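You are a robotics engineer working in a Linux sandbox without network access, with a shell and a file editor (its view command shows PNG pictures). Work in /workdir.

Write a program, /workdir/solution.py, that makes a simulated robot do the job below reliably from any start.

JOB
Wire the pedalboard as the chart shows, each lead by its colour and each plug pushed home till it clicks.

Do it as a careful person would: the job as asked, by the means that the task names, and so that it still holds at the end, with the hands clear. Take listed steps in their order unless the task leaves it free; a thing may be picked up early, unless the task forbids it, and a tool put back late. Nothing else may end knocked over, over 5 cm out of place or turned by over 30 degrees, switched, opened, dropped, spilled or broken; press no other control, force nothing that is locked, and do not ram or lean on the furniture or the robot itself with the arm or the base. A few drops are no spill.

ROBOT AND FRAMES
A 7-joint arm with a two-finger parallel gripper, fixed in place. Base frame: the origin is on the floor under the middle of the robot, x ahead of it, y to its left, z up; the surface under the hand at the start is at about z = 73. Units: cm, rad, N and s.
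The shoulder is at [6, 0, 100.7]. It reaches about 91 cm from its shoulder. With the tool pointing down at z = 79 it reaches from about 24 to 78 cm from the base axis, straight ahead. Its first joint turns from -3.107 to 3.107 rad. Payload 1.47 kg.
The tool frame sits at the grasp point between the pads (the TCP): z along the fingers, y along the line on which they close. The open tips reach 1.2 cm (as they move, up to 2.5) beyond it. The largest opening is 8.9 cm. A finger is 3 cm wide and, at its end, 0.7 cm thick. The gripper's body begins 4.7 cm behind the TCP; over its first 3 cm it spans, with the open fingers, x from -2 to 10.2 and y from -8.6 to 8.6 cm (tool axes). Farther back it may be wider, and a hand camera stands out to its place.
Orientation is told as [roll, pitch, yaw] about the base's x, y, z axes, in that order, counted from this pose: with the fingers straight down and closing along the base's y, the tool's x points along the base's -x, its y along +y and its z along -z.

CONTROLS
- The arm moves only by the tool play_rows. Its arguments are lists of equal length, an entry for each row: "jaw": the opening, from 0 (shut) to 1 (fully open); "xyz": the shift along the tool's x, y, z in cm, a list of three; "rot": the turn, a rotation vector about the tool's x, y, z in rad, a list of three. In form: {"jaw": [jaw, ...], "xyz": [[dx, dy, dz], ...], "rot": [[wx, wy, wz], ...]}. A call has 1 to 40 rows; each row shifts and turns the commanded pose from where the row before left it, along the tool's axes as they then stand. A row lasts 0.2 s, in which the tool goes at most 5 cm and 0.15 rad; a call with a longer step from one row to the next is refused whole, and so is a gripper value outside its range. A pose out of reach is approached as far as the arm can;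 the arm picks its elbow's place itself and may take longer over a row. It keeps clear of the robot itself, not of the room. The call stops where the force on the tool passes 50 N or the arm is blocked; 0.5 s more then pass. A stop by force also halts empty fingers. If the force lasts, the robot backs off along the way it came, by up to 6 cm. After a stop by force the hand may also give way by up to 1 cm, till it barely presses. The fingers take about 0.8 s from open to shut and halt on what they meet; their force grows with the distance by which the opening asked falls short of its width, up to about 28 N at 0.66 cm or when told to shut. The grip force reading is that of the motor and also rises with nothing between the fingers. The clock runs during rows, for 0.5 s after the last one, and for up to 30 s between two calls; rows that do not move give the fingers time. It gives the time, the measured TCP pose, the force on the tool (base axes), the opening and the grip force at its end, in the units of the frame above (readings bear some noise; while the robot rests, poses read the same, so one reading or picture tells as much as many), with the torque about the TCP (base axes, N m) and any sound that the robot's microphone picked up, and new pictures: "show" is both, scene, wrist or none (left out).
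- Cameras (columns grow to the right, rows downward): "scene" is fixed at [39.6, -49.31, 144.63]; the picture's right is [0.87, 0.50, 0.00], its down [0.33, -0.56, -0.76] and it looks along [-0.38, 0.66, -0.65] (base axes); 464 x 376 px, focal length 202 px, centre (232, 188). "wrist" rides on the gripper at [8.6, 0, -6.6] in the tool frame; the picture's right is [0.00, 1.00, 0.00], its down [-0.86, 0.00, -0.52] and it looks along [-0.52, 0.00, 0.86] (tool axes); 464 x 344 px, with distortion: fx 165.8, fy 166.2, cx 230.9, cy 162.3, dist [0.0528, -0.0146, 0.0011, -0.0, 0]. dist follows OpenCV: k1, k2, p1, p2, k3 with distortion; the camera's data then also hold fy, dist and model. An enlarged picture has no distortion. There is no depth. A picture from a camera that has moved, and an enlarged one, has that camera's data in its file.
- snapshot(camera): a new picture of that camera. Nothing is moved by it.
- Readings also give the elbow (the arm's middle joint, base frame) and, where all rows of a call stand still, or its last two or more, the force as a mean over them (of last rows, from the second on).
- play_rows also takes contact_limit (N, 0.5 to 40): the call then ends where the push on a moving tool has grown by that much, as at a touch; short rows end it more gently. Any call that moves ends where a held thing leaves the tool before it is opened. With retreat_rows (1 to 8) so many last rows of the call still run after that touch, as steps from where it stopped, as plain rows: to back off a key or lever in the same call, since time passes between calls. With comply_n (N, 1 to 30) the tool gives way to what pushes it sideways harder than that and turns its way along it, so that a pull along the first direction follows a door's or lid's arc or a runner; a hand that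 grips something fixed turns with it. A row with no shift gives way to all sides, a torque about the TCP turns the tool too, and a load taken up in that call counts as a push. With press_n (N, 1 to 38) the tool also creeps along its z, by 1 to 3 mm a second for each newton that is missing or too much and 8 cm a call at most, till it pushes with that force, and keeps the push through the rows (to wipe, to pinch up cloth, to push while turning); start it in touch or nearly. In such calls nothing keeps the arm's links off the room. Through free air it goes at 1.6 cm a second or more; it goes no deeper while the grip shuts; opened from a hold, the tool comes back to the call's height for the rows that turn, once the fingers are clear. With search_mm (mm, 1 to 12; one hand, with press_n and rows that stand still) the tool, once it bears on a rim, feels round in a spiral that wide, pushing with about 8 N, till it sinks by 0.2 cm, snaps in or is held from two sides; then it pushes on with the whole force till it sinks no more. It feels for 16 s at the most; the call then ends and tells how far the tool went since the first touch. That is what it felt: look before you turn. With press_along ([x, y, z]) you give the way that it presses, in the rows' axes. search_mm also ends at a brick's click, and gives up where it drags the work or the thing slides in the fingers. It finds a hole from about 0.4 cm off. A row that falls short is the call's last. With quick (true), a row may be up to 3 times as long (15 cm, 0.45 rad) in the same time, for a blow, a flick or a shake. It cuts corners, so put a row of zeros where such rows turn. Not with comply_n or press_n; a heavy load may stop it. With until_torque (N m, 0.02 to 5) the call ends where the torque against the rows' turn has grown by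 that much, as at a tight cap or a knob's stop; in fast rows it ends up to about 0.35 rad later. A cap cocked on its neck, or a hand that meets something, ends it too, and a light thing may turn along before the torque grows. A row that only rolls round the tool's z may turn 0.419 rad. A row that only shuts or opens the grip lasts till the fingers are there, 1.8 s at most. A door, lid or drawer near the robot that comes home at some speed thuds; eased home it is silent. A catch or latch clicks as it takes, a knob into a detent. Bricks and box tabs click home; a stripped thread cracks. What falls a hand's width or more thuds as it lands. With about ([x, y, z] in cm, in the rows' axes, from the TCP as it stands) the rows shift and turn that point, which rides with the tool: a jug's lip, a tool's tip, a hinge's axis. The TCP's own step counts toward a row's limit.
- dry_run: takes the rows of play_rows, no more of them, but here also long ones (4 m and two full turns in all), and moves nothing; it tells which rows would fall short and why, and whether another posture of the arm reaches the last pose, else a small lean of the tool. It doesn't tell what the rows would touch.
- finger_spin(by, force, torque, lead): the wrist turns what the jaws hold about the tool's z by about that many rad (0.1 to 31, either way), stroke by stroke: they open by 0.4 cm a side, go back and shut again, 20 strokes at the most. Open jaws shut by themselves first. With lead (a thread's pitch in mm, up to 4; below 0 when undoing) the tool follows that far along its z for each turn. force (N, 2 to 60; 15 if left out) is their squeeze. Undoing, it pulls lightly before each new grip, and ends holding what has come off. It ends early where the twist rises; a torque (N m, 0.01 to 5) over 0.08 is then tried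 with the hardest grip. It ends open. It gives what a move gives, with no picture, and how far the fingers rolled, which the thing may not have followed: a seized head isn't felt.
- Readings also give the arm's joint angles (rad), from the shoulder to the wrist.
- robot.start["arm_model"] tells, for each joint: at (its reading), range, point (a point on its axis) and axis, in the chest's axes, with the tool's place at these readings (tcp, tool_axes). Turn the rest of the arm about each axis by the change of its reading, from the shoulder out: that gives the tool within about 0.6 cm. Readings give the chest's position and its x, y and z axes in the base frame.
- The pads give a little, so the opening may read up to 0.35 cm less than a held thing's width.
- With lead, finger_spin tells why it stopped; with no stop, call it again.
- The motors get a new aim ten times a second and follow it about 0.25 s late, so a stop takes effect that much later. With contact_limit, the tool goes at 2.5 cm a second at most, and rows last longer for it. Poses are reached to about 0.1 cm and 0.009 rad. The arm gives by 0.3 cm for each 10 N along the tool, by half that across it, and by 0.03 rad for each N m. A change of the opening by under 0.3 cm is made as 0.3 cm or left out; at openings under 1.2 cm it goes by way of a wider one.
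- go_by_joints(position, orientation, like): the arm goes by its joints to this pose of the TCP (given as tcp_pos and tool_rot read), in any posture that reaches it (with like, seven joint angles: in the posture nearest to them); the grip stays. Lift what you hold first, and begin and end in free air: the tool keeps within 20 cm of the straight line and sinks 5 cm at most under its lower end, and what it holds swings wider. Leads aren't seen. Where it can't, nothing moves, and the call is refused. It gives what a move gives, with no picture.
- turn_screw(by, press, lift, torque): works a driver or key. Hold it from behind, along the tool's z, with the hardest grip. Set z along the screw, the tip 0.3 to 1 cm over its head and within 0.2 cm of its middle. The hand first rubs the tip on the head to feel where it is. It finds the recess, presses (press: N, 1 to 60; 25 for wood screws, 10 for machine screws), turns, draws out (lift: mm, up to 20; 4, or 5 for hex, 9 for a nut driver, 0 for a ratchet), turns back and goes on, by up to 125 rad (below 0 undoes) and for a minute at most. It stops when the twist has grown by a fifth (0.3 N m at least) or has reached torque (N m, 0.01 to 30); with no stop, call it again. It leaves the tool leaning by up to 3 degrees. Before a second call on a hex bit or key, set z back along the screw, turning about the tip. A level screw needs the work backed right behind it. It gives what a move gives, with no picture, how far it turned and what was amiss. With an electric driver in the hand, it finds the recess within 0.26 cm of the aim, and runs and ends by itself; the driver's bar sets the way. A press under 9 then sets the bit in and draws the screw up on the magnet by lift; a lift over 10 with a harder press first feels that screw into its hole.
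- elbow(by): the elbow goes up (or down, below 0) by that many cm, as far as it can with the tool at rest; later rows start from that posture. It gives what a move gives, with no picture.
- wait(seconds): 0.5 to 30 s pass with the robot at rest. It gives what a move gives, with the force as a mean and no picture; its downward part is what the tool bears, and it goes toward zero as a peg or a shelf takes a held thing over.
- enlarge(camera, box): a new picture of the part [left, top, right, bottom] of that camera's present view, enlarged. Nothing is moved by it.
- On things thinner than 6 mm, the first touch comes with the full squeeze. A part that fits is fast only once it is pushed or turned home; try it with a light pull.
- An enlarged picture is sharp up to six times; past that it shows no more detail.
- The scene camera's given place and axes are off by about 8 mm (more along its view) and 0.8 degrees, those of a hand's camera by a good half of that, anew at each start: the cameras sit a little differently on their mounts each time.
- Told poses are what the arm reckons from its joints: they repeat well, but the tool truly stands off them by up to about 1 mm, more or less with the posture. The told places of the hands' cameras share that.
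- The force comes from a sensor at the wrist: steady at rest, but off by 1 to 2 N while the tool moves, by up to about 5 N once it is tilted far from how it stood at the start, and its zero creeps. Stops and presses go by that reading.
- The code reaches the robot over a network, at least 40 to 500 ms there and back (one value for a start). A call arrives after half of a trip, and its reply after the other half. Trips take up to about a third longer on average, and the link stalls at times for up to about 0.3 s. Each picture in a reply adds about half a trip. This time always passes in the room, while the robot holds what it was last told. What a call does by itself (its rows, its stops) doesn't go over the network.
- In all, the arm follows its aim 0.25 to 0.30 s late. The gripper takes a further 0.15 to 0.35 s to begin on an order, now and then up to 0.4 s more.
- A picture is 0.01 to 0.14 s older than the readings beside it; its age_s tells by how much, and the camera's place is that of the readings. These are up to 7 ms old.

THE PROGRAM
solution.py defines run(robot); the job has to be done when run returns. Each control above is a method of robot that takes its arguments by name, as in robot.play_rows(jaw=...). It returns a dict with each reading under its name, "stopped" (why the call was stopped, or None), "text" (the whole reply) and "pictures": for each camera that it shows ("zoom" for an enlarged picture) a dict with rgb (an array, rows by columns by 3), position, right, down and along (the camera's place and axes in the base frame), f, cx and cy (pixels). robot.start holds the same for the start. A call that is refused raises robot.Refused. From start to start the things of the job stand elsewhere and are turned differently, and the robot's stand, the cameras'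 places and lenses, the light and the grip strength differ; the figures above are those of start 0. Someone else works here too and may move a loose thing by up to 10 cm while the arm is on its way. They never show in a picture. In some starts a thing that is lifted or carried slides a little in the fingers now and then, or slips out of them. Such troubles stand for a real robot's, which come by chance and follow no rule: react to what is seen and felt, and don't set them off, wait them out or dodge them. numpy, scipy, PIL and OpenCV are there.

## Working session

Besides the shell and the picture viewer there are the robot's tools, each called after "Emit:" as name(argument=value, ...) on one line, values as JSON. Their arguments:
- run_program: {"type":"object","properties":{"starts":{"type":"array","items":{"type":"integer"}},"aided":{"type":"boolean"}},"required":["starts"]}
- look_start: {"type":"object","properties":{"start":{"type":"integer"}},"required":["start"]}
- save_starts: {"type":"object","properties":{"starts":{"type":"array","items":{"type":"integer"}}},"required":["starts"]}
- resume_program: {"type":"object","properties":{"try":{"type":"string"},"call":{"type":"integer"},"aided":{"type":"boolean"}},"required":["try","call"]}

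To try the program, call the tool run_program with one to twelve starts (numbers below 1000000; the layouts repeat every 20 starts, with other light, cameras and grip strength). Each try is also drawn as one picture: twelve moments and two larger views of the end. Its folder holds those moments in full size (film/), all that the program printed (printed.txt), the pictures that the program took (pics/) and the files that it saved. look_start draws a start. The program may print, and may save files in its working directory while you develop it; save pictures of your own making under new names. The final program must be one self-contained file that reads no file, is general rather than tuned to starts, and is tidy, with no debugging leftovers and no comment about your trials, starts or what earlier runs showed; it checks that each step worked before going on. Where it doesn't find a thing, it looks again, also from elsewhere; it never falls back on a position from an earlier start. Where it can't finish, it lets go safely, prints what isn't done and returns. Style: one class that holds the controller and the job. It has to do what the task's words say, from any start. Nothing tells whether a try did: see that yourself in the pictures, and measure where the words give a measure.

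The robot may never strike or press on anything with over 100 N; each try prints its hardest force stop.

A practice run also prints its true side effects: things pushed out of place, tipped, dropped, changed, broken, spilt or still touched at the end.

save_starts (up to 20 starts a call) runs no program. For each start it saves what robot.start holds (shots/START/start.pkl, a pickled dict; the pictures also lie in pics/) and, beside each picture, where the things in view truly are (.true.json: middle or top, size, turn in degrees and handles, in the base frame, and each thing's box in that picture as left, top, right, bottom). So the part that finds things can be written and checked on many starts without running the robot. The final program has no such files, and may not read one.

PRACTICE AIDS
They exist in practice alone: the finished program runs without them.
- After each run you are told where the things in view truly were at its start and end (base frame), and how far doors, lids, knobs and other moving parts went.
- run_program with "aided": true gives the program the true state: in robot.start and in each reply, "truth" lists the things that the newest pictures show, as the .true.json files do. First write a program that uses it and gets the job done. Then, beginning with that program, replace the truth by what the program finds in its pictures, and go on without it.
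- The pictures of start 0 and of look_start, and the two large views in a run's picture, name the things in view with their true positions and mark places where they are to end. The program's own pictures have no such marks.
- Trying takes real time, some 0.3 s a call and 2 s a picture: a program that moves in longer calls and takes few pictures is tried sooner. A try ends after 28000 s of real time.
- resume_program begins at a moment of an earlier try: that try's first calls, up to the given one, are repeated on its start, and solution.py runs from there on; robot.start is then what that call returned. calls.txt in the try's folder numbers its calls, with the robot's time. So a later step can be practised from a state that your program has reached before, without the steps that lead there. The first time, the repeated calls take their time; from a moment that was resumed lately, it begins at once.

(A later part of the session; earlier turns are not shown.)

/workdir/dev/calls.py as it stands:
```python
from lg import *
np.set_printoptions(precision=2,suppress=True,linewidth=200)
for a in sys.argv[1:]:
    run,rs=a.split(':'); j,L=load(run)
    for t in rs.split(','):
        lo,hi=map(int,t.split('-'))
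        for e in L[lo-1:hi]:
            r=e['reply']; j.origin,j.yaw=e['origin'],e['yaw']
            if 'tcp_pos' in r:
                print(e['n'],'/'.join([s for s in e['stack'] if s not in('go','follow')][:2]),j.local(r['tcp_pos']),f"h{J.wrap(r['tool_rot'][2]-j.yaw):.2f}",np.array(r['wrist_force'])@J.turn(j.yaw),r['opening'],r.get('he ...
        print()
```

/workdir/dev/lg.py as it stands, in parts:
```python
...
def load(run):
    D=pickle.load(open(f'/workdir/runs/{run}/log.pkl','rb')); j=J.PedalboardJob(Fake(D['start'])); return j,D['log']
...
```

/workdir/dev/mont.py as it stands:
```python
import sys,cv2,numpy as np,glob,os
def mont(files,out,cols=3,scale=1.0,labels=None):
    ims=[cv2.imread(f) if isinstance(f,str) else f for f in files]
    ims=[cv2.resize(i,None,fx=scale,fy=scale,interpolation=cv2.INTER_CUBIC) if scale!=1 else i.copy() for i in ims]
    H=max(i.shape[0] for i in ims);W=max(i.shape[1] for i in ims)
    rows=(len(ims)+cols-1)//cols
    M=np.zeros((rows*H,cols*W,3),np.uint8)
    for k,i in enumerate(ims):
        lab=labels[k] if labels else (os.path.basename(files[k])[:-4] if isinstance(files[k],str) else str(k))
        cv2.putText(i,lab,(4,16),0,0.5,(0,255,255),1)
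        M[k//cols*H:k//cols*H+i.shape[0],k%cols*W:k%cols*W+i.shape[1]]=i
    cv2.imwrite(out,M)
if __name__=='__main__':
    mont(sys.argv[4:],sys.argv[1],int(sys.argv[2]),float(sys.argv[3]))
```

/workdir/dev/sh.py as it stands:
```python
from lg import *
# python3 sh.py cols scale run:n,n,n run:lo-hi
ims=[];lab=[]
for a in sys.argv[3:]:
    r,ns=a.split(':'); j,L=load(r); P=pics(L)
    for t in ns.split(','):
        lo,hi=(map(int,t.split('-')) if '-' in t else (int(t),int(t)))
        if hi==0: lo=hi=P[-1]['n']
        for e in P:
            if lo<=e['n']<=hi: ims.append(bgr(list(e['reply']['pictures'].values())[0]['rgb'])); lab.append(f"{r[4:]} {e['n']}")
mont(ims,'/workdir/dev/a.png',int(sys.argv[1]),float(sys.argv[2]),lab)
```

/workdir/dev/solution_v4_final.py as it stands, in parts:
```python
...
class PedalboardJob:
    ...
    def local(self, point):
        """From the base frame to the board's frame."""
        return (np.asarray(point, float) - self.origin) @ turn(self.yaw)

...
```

```bash
cd /workdir/dev; python3 calls.py 015_start0:577-590,618-630 | cut -c1-150; python3 sh.py 3 0.9 015_start0:570-578,590-595,630-637; cat ../runs/015_start0/dev.txt | cut -c1-220 | grep -vE ' (ring|carry) ' | sed -n '111,150p'
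```

```text
578 travel/hover [ 0.94 16.54 14.01] h0.39 [ 0.21 -0.07  0.  ] 1.61   
579 wind_wrist/travel [-6.76 13.28 13.96] h-0.23 [-0.07  0.21 -0.5 ] 1.61   
580 travel/hover [-8.29 12.99  4.79] h0.26 [-0.21 -0.21  0.  ] 1.61   
581 feel_way/draw_out [-8.32 12.97 -2.25] h0.26 [ 0.28 -0.28 -0.3 ] 1.61   
582 open_to/draw_out [-8.24 12.95 -2.21] h0.26 [ 1.69 -1.14  0.7 ] 0.37   
583 feel_way/draw_out [-8.36 12.97 -1.33] h0.26 [-0.28 -0.28 -2.  ] 0.37   
584 feel_way/draw_out [-8.49 12.76 -1.22] h0.26 [ 3.04 -0.65 -1.3 ] 0.37  stopped in row 4: F changed by as much as was aske 
585 release/draw_out [-8.49 12.76 -1.23] h0.26 [ 2.97 -0.43 -1.2 ] 0.37   
586 open_to/release [-8.6  12.82 -1.25] h0.27 [ 0.07 -0.07 -0.5 ] 2.05   
587 release/draw_out [-8.84 12.76  4.7 ] h0.27 [ 0.07  0.21 -0.4 ] 2.05   
588 travel/put_camera [-8.87 12.76 13.96] h0.27 [ 0.    0.14 -0.5 ] 2.05   
589 wind_wrist/travel [-3.01 18.72 14.01] h-0.14 [-0.07  0.21 -0.3 ] 2.05   
590 travel/put_camera [-0.22 19.64 10.37] h-0.00 [ 0.    0.14 -0.7 ] 2.05   

619 travel/hover [ 1.61 12.54 13.98] h-0.02 [ 0.    0.14 -0.2 ] 1.64   
620 travel/hover [-8.81 12.85  4.79] h0.00 [ 0.49 -0.21 -0.1 ] 1.64   
621 feel_way/draw_out [-8.66 12.87 -1.72] h0.00 [ 0.99 -0.    1.9 ] 1.64  stopped in row 18: F changed by as much as was ask 
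622 feel_way/draw_out [-8.71 12.89 -1.78] h0.00 [1.56 0.14 2.4 ] 1.64  stopped in row 2: F changed by as much as was aske 
623 feel_way/draw_out [-8.68 12.79 -1.88] h0.00 [ 1.7  -0.29  6.9 ] 1.64   
624 open_to/draw_out [-8.65 12.49 -1.92] h-0.00 [ 1.32 -5.31  6.9 ] 0.4   
625 feel_way/draw_out [-8.92 12.83 -1.39] h0.00 [-0.   -0.14  0.  ] 0.4   
626 feel_way/draw_out [-9.31 12.75 -1.06] h0.00 [2.48 0.06 0.8 ] 0.4  stopped in row 4: F changed by as much as was aske 
627 feel_way/draw_out [-9.45 12.67 -0.89] h-0.00 [3.89 0.62 1.3 ] 0.4  stopped in row 4: F changed by as much as was aske 
628 release/draw_out [-9.42 12.71 -0.91] h-0.00 [3.25 0.27 0.8 ] 0.4   
629 open_to/release [-9.55 12.64 -1.03] h0.00 [0.71 0.28 0.3 ] 2.01   
630 release/draw_out [-9.85 12.66  5.  ] h0.00 [-0.07  0.35 -0.3 ] 2.01   

[654 t=1164] seats 1:0.85/0.1 2:0.77/0.1 4:0.01/1.1 5:0.63/0.1 6:0.82/-0.0 7:0.8/-0.0 10:0.86/-0.0 9:0.47/0.1 8:0.75/0.1 4:0.0/-0.2 4:0.04/1.6
[662 t=1184] survey y[-3.8 12.9]h0.0 w[  8. -27.]h2.8
[668 t=1204] fit yellow [-3.78 12.9 ] h-0.01 s0.63 | dz0.21 p-0.02 s0.67 err [ 0.01 -0.15 -0.04] 0
[668 t=1204]   take roll 0.06 gap -0.17 open 2.01 [-0.01 -0.47  6.96] j7 -2.957 q [0.6 0.3 0.3]
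yellow lead: there is no room to grip the plug
[674 t=1212] fit yellow [-3.8  12.95] h0.01 s0.61 | dz0.28 p-0.03 s0.66 err [-0.02 -0.1  -0.04] 0
[674 t=1212]   take roll 0.12 gap -0.17 open 2.01 [ 0.02 -0.25  6.89] j7 -2.934 q [0.6 0.3 0.3]
yellow lead: there is no room to grip the plug
[680 t=1221] fit yellow [-3.86 12.96] h0.00 s0.64 | dz0.32 p-0.14 s0.69 err [-0.07 -0.09 -0.04] 0
[680 t=1221]   take roll 0.12 gap -0.17 open 2.01 [ 0.02 -0.25  6.95] j7 -2.901 q [0.6 0.3 0.4]
yellow lead: there is no room to grip the plug
[689 t=1230]   cord near [-7.86 12.94 -4.25] namespace(position=array([-10.4 ,  13.44,  -2.25]), heading=np.float64(-0.2617993877991494))
yellow lead: the plug is not where it was
[709 t=1273] survey w[  8.  -27.1]h3.0
yellow lead: no loose plug was found
[715 t=1287] survey w[ 1.1 38. ]h-2.4
yellow lead: no loose plug was found
[723 t=1297]   cord near [-14.74  13.54  -4.25] namespace(position=array([-12.9 ,  18.74,  -0.12]), heading=np.float64(-0.7853981633974483))
yellow lead: the plug is not where it was
[744 t=1344] survey w[  6.3 -23.2]h0.5
yellow lead: no loose plug was found
[750 t=1358] survey w[ 1. 38.]h-2.3
yellow lead: no loose plug was found
[758 t=1368]   cord near [-14.87  14.46  -4.25] namespace(position=array([-12.5 ,  18.76,   0.28]), heading=np.float64(-0.7853981633974483))
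yellow lead: the plug is not where it was
white lead: the plug is not where it was
[784 t=1424] survey w[  8.1 -27. ]h2.8
   [785] t=1428.3 ['travel', 'put_camera', 'look_down'] heard=None stopped=
white lead: the plug is not where it was
[792 t=1441] survey w[ 0.9 37.7]h-2.3
white lead: the plug is not where it was
[806 t=1466]   cord near [-18.34   3.65  -4.25] namespace(position=array([-17.7 ,  -3.45,  -2.12]), heading=np.float64(0.0))
white lead: the plug is not where it was
[827 t=1514] survey w[  8.1 -26.9]h-0.7
   [828] t=1518.2 ['travel', 'put_camera', 'look_down'] heard=None stopped=
white lead: the plug is not where it was
[835 t=1530] survey w[ 7.7 27.1]h-3.0
white lead: the plug is not where it was
[846 t=1547]   cord near [-18.42  -1.82  -4.25] namespace(position=array([-15.3 ,  -7.52,  -0.92]), heading=np.float64(0.2617993877991494))
white lead: the plug is not where it was
```

View /workdir/dev/a.png

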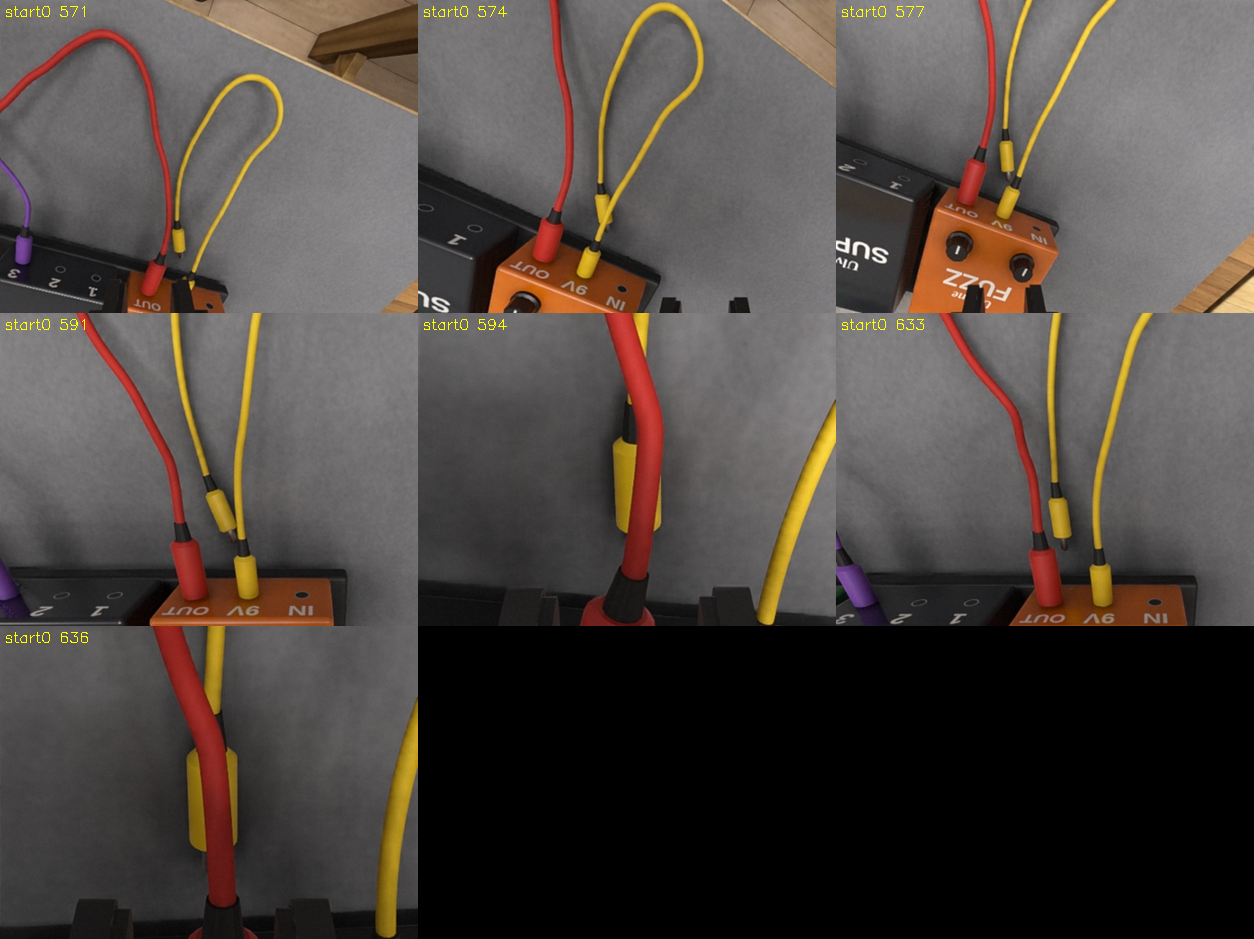

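```bash
cd /workdir/dev; python3 calls.py 015_start0:689-700 | cut -c1-150; python3 sh.py 3 0.9 015_start0:644-662,700-709
```

```text
690 travel/hover [ 1.59 12.76 14.05] h-0.02 [ 0.    0.28 -0.2 ] 1.61   
691 travel/hover [-10.39  13.5    4.8 ] h-0.26 [0.21 0.07 0.  ] 1.61   
692 feel_way/draw_out [-10.39  13.5   -2.28] h-0.26 [0.   0.28 0.  ] 1.61   
693 open_to/draw_out [-10.39  13.49  -2.28] h-0.26 [ 0.14 -0.    0.1 ] 0.28   
694 feel_way/draw_out [-10.36  13.53  -1.3 ] h-0.26 [-0.07  0.35  0.  ] 0.28   
695 feel_way/draw_out [-17.28  14.04  -1.25] h-0.26 [ 0.21  0.21 -0.1 ] 0.28   
696 release/draw_out [-17.16  14.14  -1.25] h-0.26 [ 0.07  0.35 -0.3 ] 0.28   
697 open_to/release [-17.17  14.13  -1.26] h-0.26 [-0.07  0.35 -0.2 ] 2.01   
698 release/draw_out [-17.43  14.23   4.76] h-0.26 [ 0.43  0.28 -0.3 ] 2.01   
699 travel/put_camera [-17.43  14.24  14.02] h-0.26 [0.14 0.71 0.5 ] 2.01   
700 travel/put_camera [-7.08 18.64 10.34] h0.00 [ 0.07  0.07 -0.5 ] 2.01   
```

View /workdir/dev/a.png

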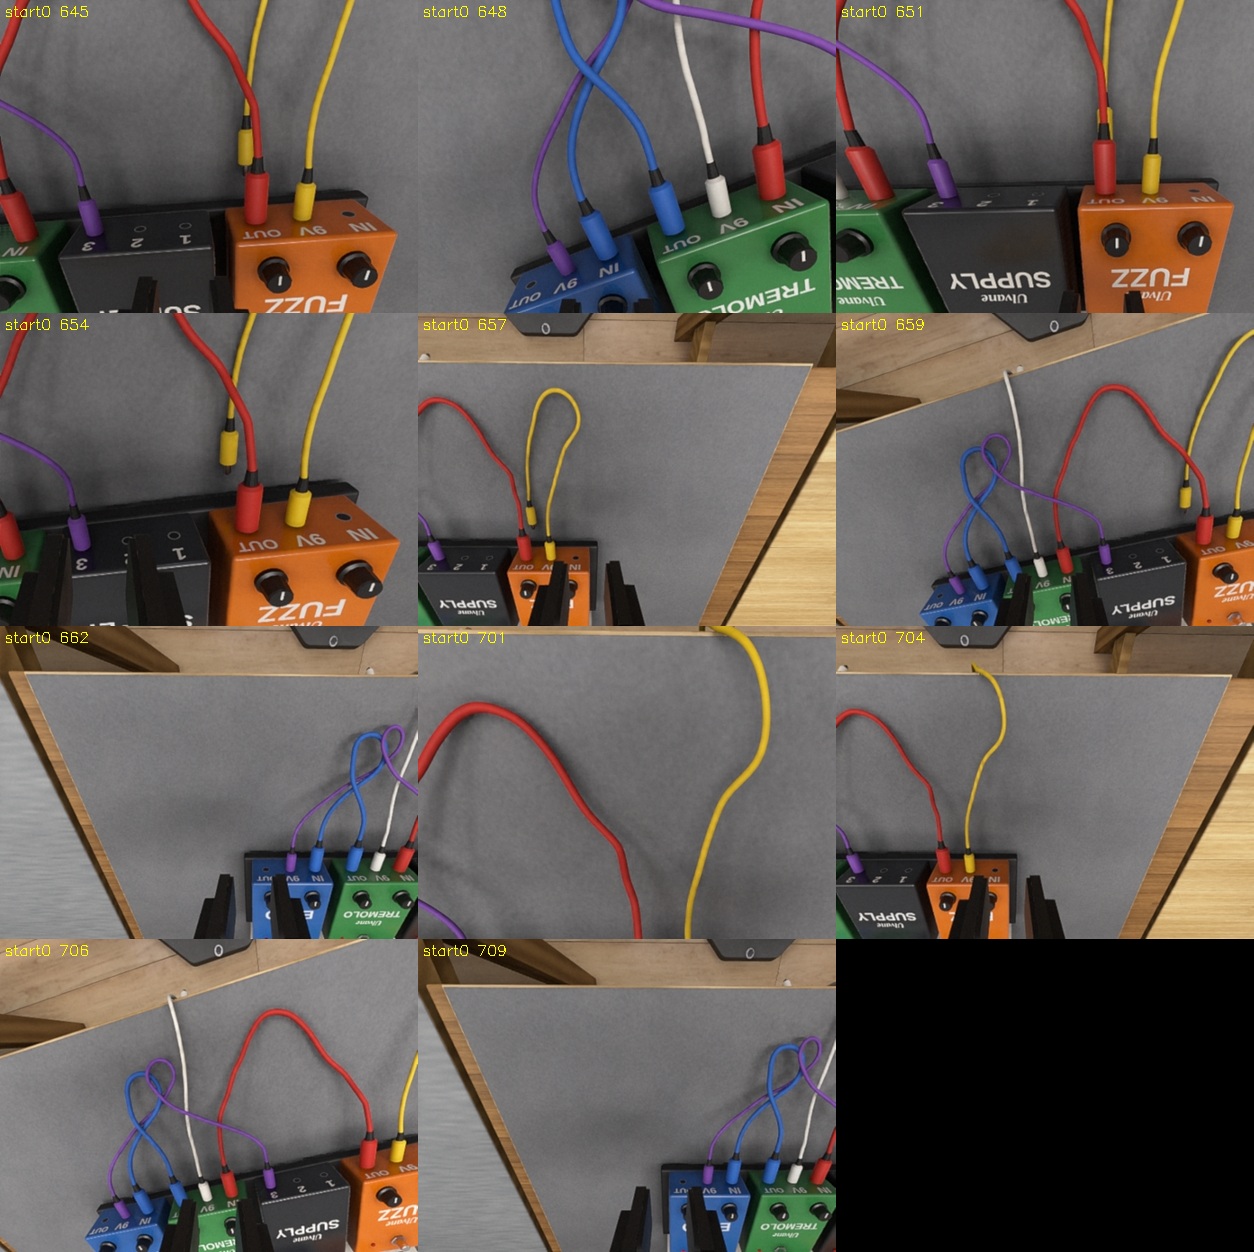

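```bash
cd /workdir; cat runs/015_start0/dev.txt | cut -c1-200 | sed -n '1,36p'; cd dev; python3 - <<'EOF'
from lg import *
np.set_printoptions(precision=1,suppress=True,linewidth=200)
j,L=load('015_start0'); j.origin,j.yaw=L[30]['origin'],L[30]['yaw']; prev=None
for e in L[:660]:
    T=e['reply'].get('truth')
    if T:
        c=[(t['name'],j.local(t['centre']).round(1).tolist()) for t in T if t['name'].startswith('white') and 'plug' in t['name']]
        if c!=prev and c: print(e['n'],c); prev=c
EOF
```

```text
[26 t=41] board True [46.92 37.6  78.81] 0.7889 [-0.328, 0.109, 0.372, -0.007, 0.01, 0.001]
[37 t=72] survey y[-13.5  22.7]h-1.6 y[-17.3  22.7]h-1.6 r[-9.3 19.1]h-1.6 r[-5.5 19.1]h-1.6 w[-13.5   7.4]h1.6 w[-17.3   7.3]h1.6 p[-13.5 -19.7]h1.6 p[-17.3 -19.6]h1.6 b[ -9.3 -20.1]h1.6 b[ -5.5 -20.
[42 t=87] fit white [-17.24   7.28] h1.58 s0.92 | dz0.00 p-0.05 s0.93 err [ 0.   -0.08  0.06] 0
[45 t=93]   take roll 0.0 gap 1.39 open 1.05 [ 0.01 -0.01  0.03] j7 1.663 q [ 0.9  0.1 -0. ]
[51 t=106]   carry 4 roll 0.0 dry 1 open 1.08 q [ 1.3 -0.5  3. ]
[52 t=106]   slide 0.13 up 0.3 aside -0.00 truth err [-0.14 -0.04  0.03] 0
[52 t=106]   ring 0.88 [0.06 0.01 0.  ]
[58 t=113]   push 4 True 0.0 0.35 [-0.02  0.05  0.03] [-8.06  1.02  3.5 ] max 15.4
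[67 t=128] fit white [-12.24   8.34] h2.22 s0.92 | dz0.00 p-0.06 s0.93 err [-0.   -0.07  0.06] 0
[70 t=133]   take roll -0.06 gap 0.16 open 1.08 [ 0.02 -0.01  0.16] j7 0.724 q [ 1.5  0.3 -0.5]
[76 t=146]   DROP white 1 [-6.4  -5.28  5.41] 0.0
white lead: the plug slipped out of the fingers
white lead: the plug is not where it was
[91 t=180] survey y[-13.6  22.6]h-1.6 y[-17.3  22.6]h-1.6 r[-9.4 19. ]h-1.6 r[-5.5 19. ]h-1.6 w[ 3.3 35. ]h-2.4 p[-17.3 -19.7]h1.6 p[-13.5 -19.7]h1.6 b[ -9.3 -20.2]h1.6 b[ -5.5 -20.2]h1.6
white lead: the plug is not where it was
[102 t=224] survey y[-13.6  22.7]h-1.6 y[-17.3  22.7]h-1.6 r[-9.4 19.1]h-1.6 r[-5.5 19.1]h-1.6 w[  8.2 -23.2]h3.0 p[-13.6 -19.7]h1.6 p[-17.4 -19.7]h1.6 b[ -9.4 -20.1]h1.6 b[ -5.6 -20.1]h1.6
   [103] t=231.5 ['travel', 'put_camera', 'look_down'] heard=None stopped=
white lead: the plug is not where it was
[112 t=243]   cord near [-8.33 -5.17 -4.25] namespace(position=array([-8.03, -2.37, -2.12]), heading=np.float64(-1.3089969389957472))
   [123] t=270.2 ['go', 'travel', 'put_camera'] heard=pop stopped=
white lead: the plug is not where it was
[134 t=305] survey y[-13.5  22.7]h-1.6 y[-17.3  22.7]h-1.6 r[-9.3 19. ]h-1.6 r[-5.5 19.1]h-1.6 w[ 7.7 27.2]h-3.0 p[-13.6 -19.7]h1.6 p[-17.4 -19.7]h1.6 b[ -9.4 -20.2]h1.6 b[ -5.6 -20.1]h1.6
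white lead: the plug is not where it was
[143 t=335] survey y[-13.5  22.6]h-1.6 y[-17.3  22.6]h-1.6 r[-9.3 19. ]h-1.6 r[-5.5 19. ]h-1.6 w[  8.1 -27.1]h2.8 p[-13.5 -19.7]h1.6 p[-17.3 -19.7]h1.6 b[ -5.5 -20.1]h1.6 b[ -9.3 -20.1]h1.6
   [144] t=342.9 ['travel', 'put_camera', 'look_down'] heard=None stopped=
white lead: the plug is not where it was
[153 t=353]   cord near [-13.83  -0.82  -4.25] namespace(position=array([-17.  ,   1.28,  -2.25]), heading=np.float64(0.7853981633974483))
[168 t=382] fit white [-14.49   6.35] h0.61 s0.86 | dz0.29 p0.10 s0.96 err [ 0.05 -0.03 -0.14] -5
[171 t=387]   take roll 0.0 gap 5.55 open 1.12 [-0.15 -0.06  0.05] j7 2.634 q [0.8 0.2 0.1]
[177 t=402]   carry 7 roll 0.0 dry 1 open 1.12 q [ 0.7 -0.1  3. ]
[178 t=402]   slide 0.26 up -2.7 aside 0.00 truth err [ 0.02 -0.03 -0.23] -5
white lead: PRETENDED slide
[178 t=402]   put back
[194 t=432] fit white [-14.99   5.84] h0.58 s0.77 | dz0.25 p0.13 s0.96 err [ 0.05 -0.06 -0.14] -9
[197 t=438]   take roll 0.0 gap 6.06 open 1.08 [-0.18 -0.07  0.02] j7 2.665 q [0.7 0.2 0.1]
[203 t=452]   carry 7 roll 0.0 dry 1 open 1.05 q [ 0.7 -0.1  3. ]
1 [('white power plug', [-17.2, 7.4, -4.3]), ('white power plug', [-13.4, 7.4, -4.3])]
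47 [('white power plug', [-17.2, 7.4, -3.4]), ('white power plug', [-13.4, 7.4, -4.3])]
48 [('white power plug', [-17.1, 7.4, 3.1]), ('white power plug', [-13.3, 7.4, -4.2])]
49 [('white power plug', [-5.9, 5.4, 3.2]), ('white power plug', [-13.1, 7.6, -4.0])]
50 [('white power plug', [-3.4, 5.4, 3.0]), ('white power plug', [-12.6, 7.7, -4.0])]
51 [('white power plug', [-3.4, 5.4, 0.1]), ('white power plug', [-12.3, 8.1, -4.3])]
52 [('white power plug', [-3.4, 5.4, 0.1]), ('white power plug', [-12.4, 8.2, -4.3])]
53 [('white power plug', [-2.8, 5.4, -0.0]), ('white power plug', [-12.3, 8.3, -4.3])]
54 [('white power plug', [-2.3, 5.3, -0.1]), ('white power plug', [-12.2, 8.3, -4.3])]
55 [('white power plug', [-1.8, 5.4, -0.0]), ('white power plug', [-12.3, 8.4, -4.3])]
56 [('white power plug', [-1.6, 5.3, -0.0]), ('white power plug', [-12.2, 8.5, -4.3])]
57 [('white power plug', [-1.6, 5.4, -0.0]), ('white power plug', [-12.2, 8.5, -4.3])]
58 [('white power plug', [-1.1, 5.4, -0.0]), ('white power plug', [-12.2, 8.5, -4.3])]
72 [('white power plug', [-1.1, 5.4, -0.0]), ('white power plug', [-12.2, 8.5, -3.5])]
73 [('white power plug', [-1.1, 5.4, -0.0]), ('white power plug', [-12.3, 8.4, 3.1])]
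74 [('white power plug', [-1.1, 5.4, -0.0]), ('white power plug', [-9.0, 2.0, 3.0])]
75 [('white power plug', [-1.1, 5.4, -0.0]), ('white power plug', [-5.9, -5.3, 3.1])]
76 [('white power plug', [-1.1, 5.4, -0.0]), ('white power plug', [-5.3, -5.3, 3.1])]
77 [('white power plug', [-1.1, 5.4, -0.0]), ('white power plug', [-7.5, 7.3, -4.0])]
78 [('white power plug', [-1.1, 5.4, -0.0]), ('white power plug', [-7.6, 7.2, -4.2])]
117 [('white power plug', [-1.1, 5.4, -0.0]), ('white power plug', [-7.4, 7.3, -4.2])]
118 [('white power plug', [-1.1, 5.4, -0.0]), ('white power plug', [-7.5, 7.4, -4.2])]
119 [('white power plug', [-1.1, 5.3, -0.0]), ('white power plug', [-8.0, 8.3, -4.2])]
120 [('white power plug', [-1.1, 5.3, -0.0]), ('white power plug', [-8.0, 8.4, -4.2])]
121 [('white power plug', [-1.1, 5.3, -0.0]), ('white power plug', [-8.0, 8.5, -4.3])]
122 [('white power plug', [-1.1, 5.3, 0.3]), ('white power plug', [-7.8, 8.2, -3.9])]
123 [('white power plug', [-12.8, 4.2, -3.9]), ('white power plug', [-19.2, 3.8, -4.2])]
124 [('white power plug', [-12.9, 4.1, -4.2]), ('white power plug', [-19.4, 3.2, -4.0])]
156 [('white power plug', [-12.9, 4.1, -4.2]), ('white power plug', [-19.4, 3.3, -4.0])]
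157 [('white power plug', [-13.3, 4.4, -4.2]), ('white power plug', [-22.1, 3.1, -11.6])]
158 [('white power plug', [-13.5, 4.7, -3.6]), ('white power plug', [-19.1, -6.1, -20.0])]
159 [('white power plug', [-14.5, 6.6, -3.6]), ('white power plug', [-21.4, 1.2, -20.4])]
160 [('white power plug', [-14.6, 6.5, -3.6]), ('white power plug', [-20.5, -0.4, -20.6])]
161 [('white power plug', [-14.5, 6.5, -4.1]), ('white power plug', [-21.0, 0.2, -22.2])]
162 [('white power plug', [-14.4, 6.4, -4.1]), ('white power plug', [-21.2, 0.4, -22.3])]
163 [('white power plug', [-14.4, 6.4, -4.1]), ('white power plug', [-21.3, 0.4, -22.3])]
173 [('white power plug', [-14.4, 6.4, -3.3]), ('white power plug', [-21.3, 0.4, -22.3])]
174 [('white power plug', [-14.3, 6.4, 3.2]), ('white power plug', [-20.0, 2.4, -18.4])]
175 [('white power plug', [-6.2, -5.3, 3.2]), ('white power plug', [-19.7, -1.5, -17.6])]
176 [('white power plug', [-3.6, -5.3, 3.3]), ('white power plug', [-20.8, -2.0, -17.7])]
177 [('white power plug', [-3.6, -5.2, 0.3]), ('white power plug', [-20.2, -2.9, -18.6])]
178 [('white power plug', [-3.6, -5.2, 0.3]), ('white power plug', [-20.3, -3.0, -18.6])]
179 [('white power plug', [-7.0, -5.3, 0.3]), ('white power plug', [-19.5, -3.7, -19.0])]
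180 [('white power plug', [-7.0, -5.3, 3.2]), ('white power plug', [-19.1, -3.9, -19.3])]
181 [('white power plug', [-14.8, 6.2, 3.3]), ('white power plug', [-18.5, 0.4, -21.5])]
182 [('white power plug', [-14.8, 6.1, -3.9]), ('white power plug', [-20.4, 1.1, -26.7])]
183 [('white power plug', [-15.0, 6.0, -3.9]), ('white power plug', [-20.8, 0.8, -26.8])]
184 [('white power plug', [-14.9, 5.9, -4.1]), ('white power plug', [-20.9, 0.8, -27.0])]
185 [('white power plug', [-14.9, 5.9, -4.1]), ('white power plug', [-21.0, 0.9, -27.0])]
199 [('white power plug', [-14.9, 5.9, -3.3]), ('white power plug', [-21.0, 0.9, -27.0])]
200 [('white power plug', [-14.9, 5.8, 3.2]), ('white power plug', [-19.9, 1.9, -21.4])]
201 [('white power plug', [-6.2, -5.4, 3.3]), ('white power plug', [-19.2, -2.5, -19.6])]
202 [('white power plug', [-3.6, -5.3, 3.2]), ('white power plug', [-20.9, -3.1, -18.7])]
203 [('white power plug', [-3.6, -5.3, 0.2]), ('white power plug', [-20.3, -3.4, -18.8])]
205 [('white power plug', [-3.4, -5.4, 0.3]), ('white power plug', [-20.3, -3.4, -18.8])]
206 [('white power plug', [-2.9, -5.3, 0.3]), ('white power plug', [-20.3, -3.4, -18.8])]
207 [('white power plug', [-2.3, -5.2, 0.3]), ('white power plug', [-20.4, -3.4, -18.8])]
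208 [('white power plug', [-1.9, -5.2, 0.1]), ('white power plug', [-20.8, -3.3, -18.6])]
209 [('white power plug', [-1.7, -5.3, 0.1]), ('white power plug', [-21.0, -3.3, -18.5])]
210 [('white power plug', [-1.5, -5.3, 0.1]), ('white power plug', [-21.0, -3.3, -18.5])]
211 [('white power plug', [-1.4, -5.2, 0.1]), ('white power plug', [-21.0, -3.3, -18.5])]
212 [('white power plug', [-1.1, -5.3, 0.1]), ('white power plug', [-21.2, -3.2, -18.2])]
214 [('white power plug', [-1.1, -5.3, -0.0]), ('white power plug', [-21.2, -3.2, -18.2])]
377 [('white power plug', [-1.0, -5.2, -0.0]), ('white power plug', [-21.2, -3.2, -18.2])]
531 [('white power plug', [-1.0, -5.2, -0.1]), ('white power plug', [-21.2, -3.2, -18.2])]
```

```bash
cd /workdir; grep -nE '^\s*\[(1[6-9][0-9]|2[0-4][0-9])[ \]]' runs/015_start7/dev.txt | cut -c1-200; cd dev; python3 calls.py 015_start7:196-214 | cut -c1-170; python3 sh.py 4 0.7 015_start7:180-200 015_start0:84-91
```

```text
196 push_home/push_home [-4.45 -2.24  2.08] h0.00 [-0.07  0.35 -0.8 ] 1.36   
197 push_home/push_home [-4.22 -2.22  2.02] h0.00 [-10.11  -0.64   2.7 ] 1.36   
198 push_home/push_home [-4.17 -2.19  2.04] h-0.00 [-14.21  -1.77   4.4 ] 1.36   
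199 push_home/push_home [-4.12 -2.14  1.98] h-0.00 [-19.02  -2.2    5.5 ] 1.36   
200 rock/rock [-4.07 -2.15  2.02] h0.01 [-16.19  -1.49   4.  ] 1.36   
201 push_home/push_home [-4.04 -2.15  2.03] h0.01 [-19.87  -1.35   5.7 ] 1.36   
202 rock/rock [-3.22 -2.28  2.1 ] h0.00 [-0.35  0.07  0.  ] 1.36   
203 push_home/push_home [-2.79 -2.19  2.08] h0.00 [-3.82  0.28  0.9 ] 1.36   
204 push_home/push_home [-2.21 -2.27  2.09] h0.00 [-1.13 -0.28 -1.3 ] 1.36   
205 push_home/push_home [-1.75 -2.21  2.3 ] h0.00 [-4.88 -0.36  3.6 ] 1.36   
206 push_home/push_home [-1.47 -2.19  2.44] h0.00 [-10.32  -1.14   5.8 ] 1.36   
207 push_home/push_home [-1.46 -2.19  2.45] h0.00 [-21.78  -3.54   9.1 ] 1.36   
208 rock/rock [-1.38 -2.17  2.52] h0.00 [-8.41 -2.2   2.5 ] 1.36  stopped in row 5: F passed its limit at 52 N (the  
209 push_home/push_home [-6.28 -2.3   1.79] h0.00 [ 0.07  0.35 -0.6 ] 1.36   
210 feel_way/move_held [-6.22 -2.15  1.86] h0.00 [-0.    0.14 -0.7 ] 1.36   
212 feel_way/move_held [-9.58 -2.15  1.86] h0.00 [ 0.28  0.14 -0.4 ] 1.36   
213 feel_way/move_held [-9.39 -2.16  4.93] h0.00 [ 0.35  0.21 -0.6 ] 1.36   
214 feel_way/move_held [-8.93 -1.32  4.87] h-0.84 [-0.57 -0.14 -0.6 ] 1.36   
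```

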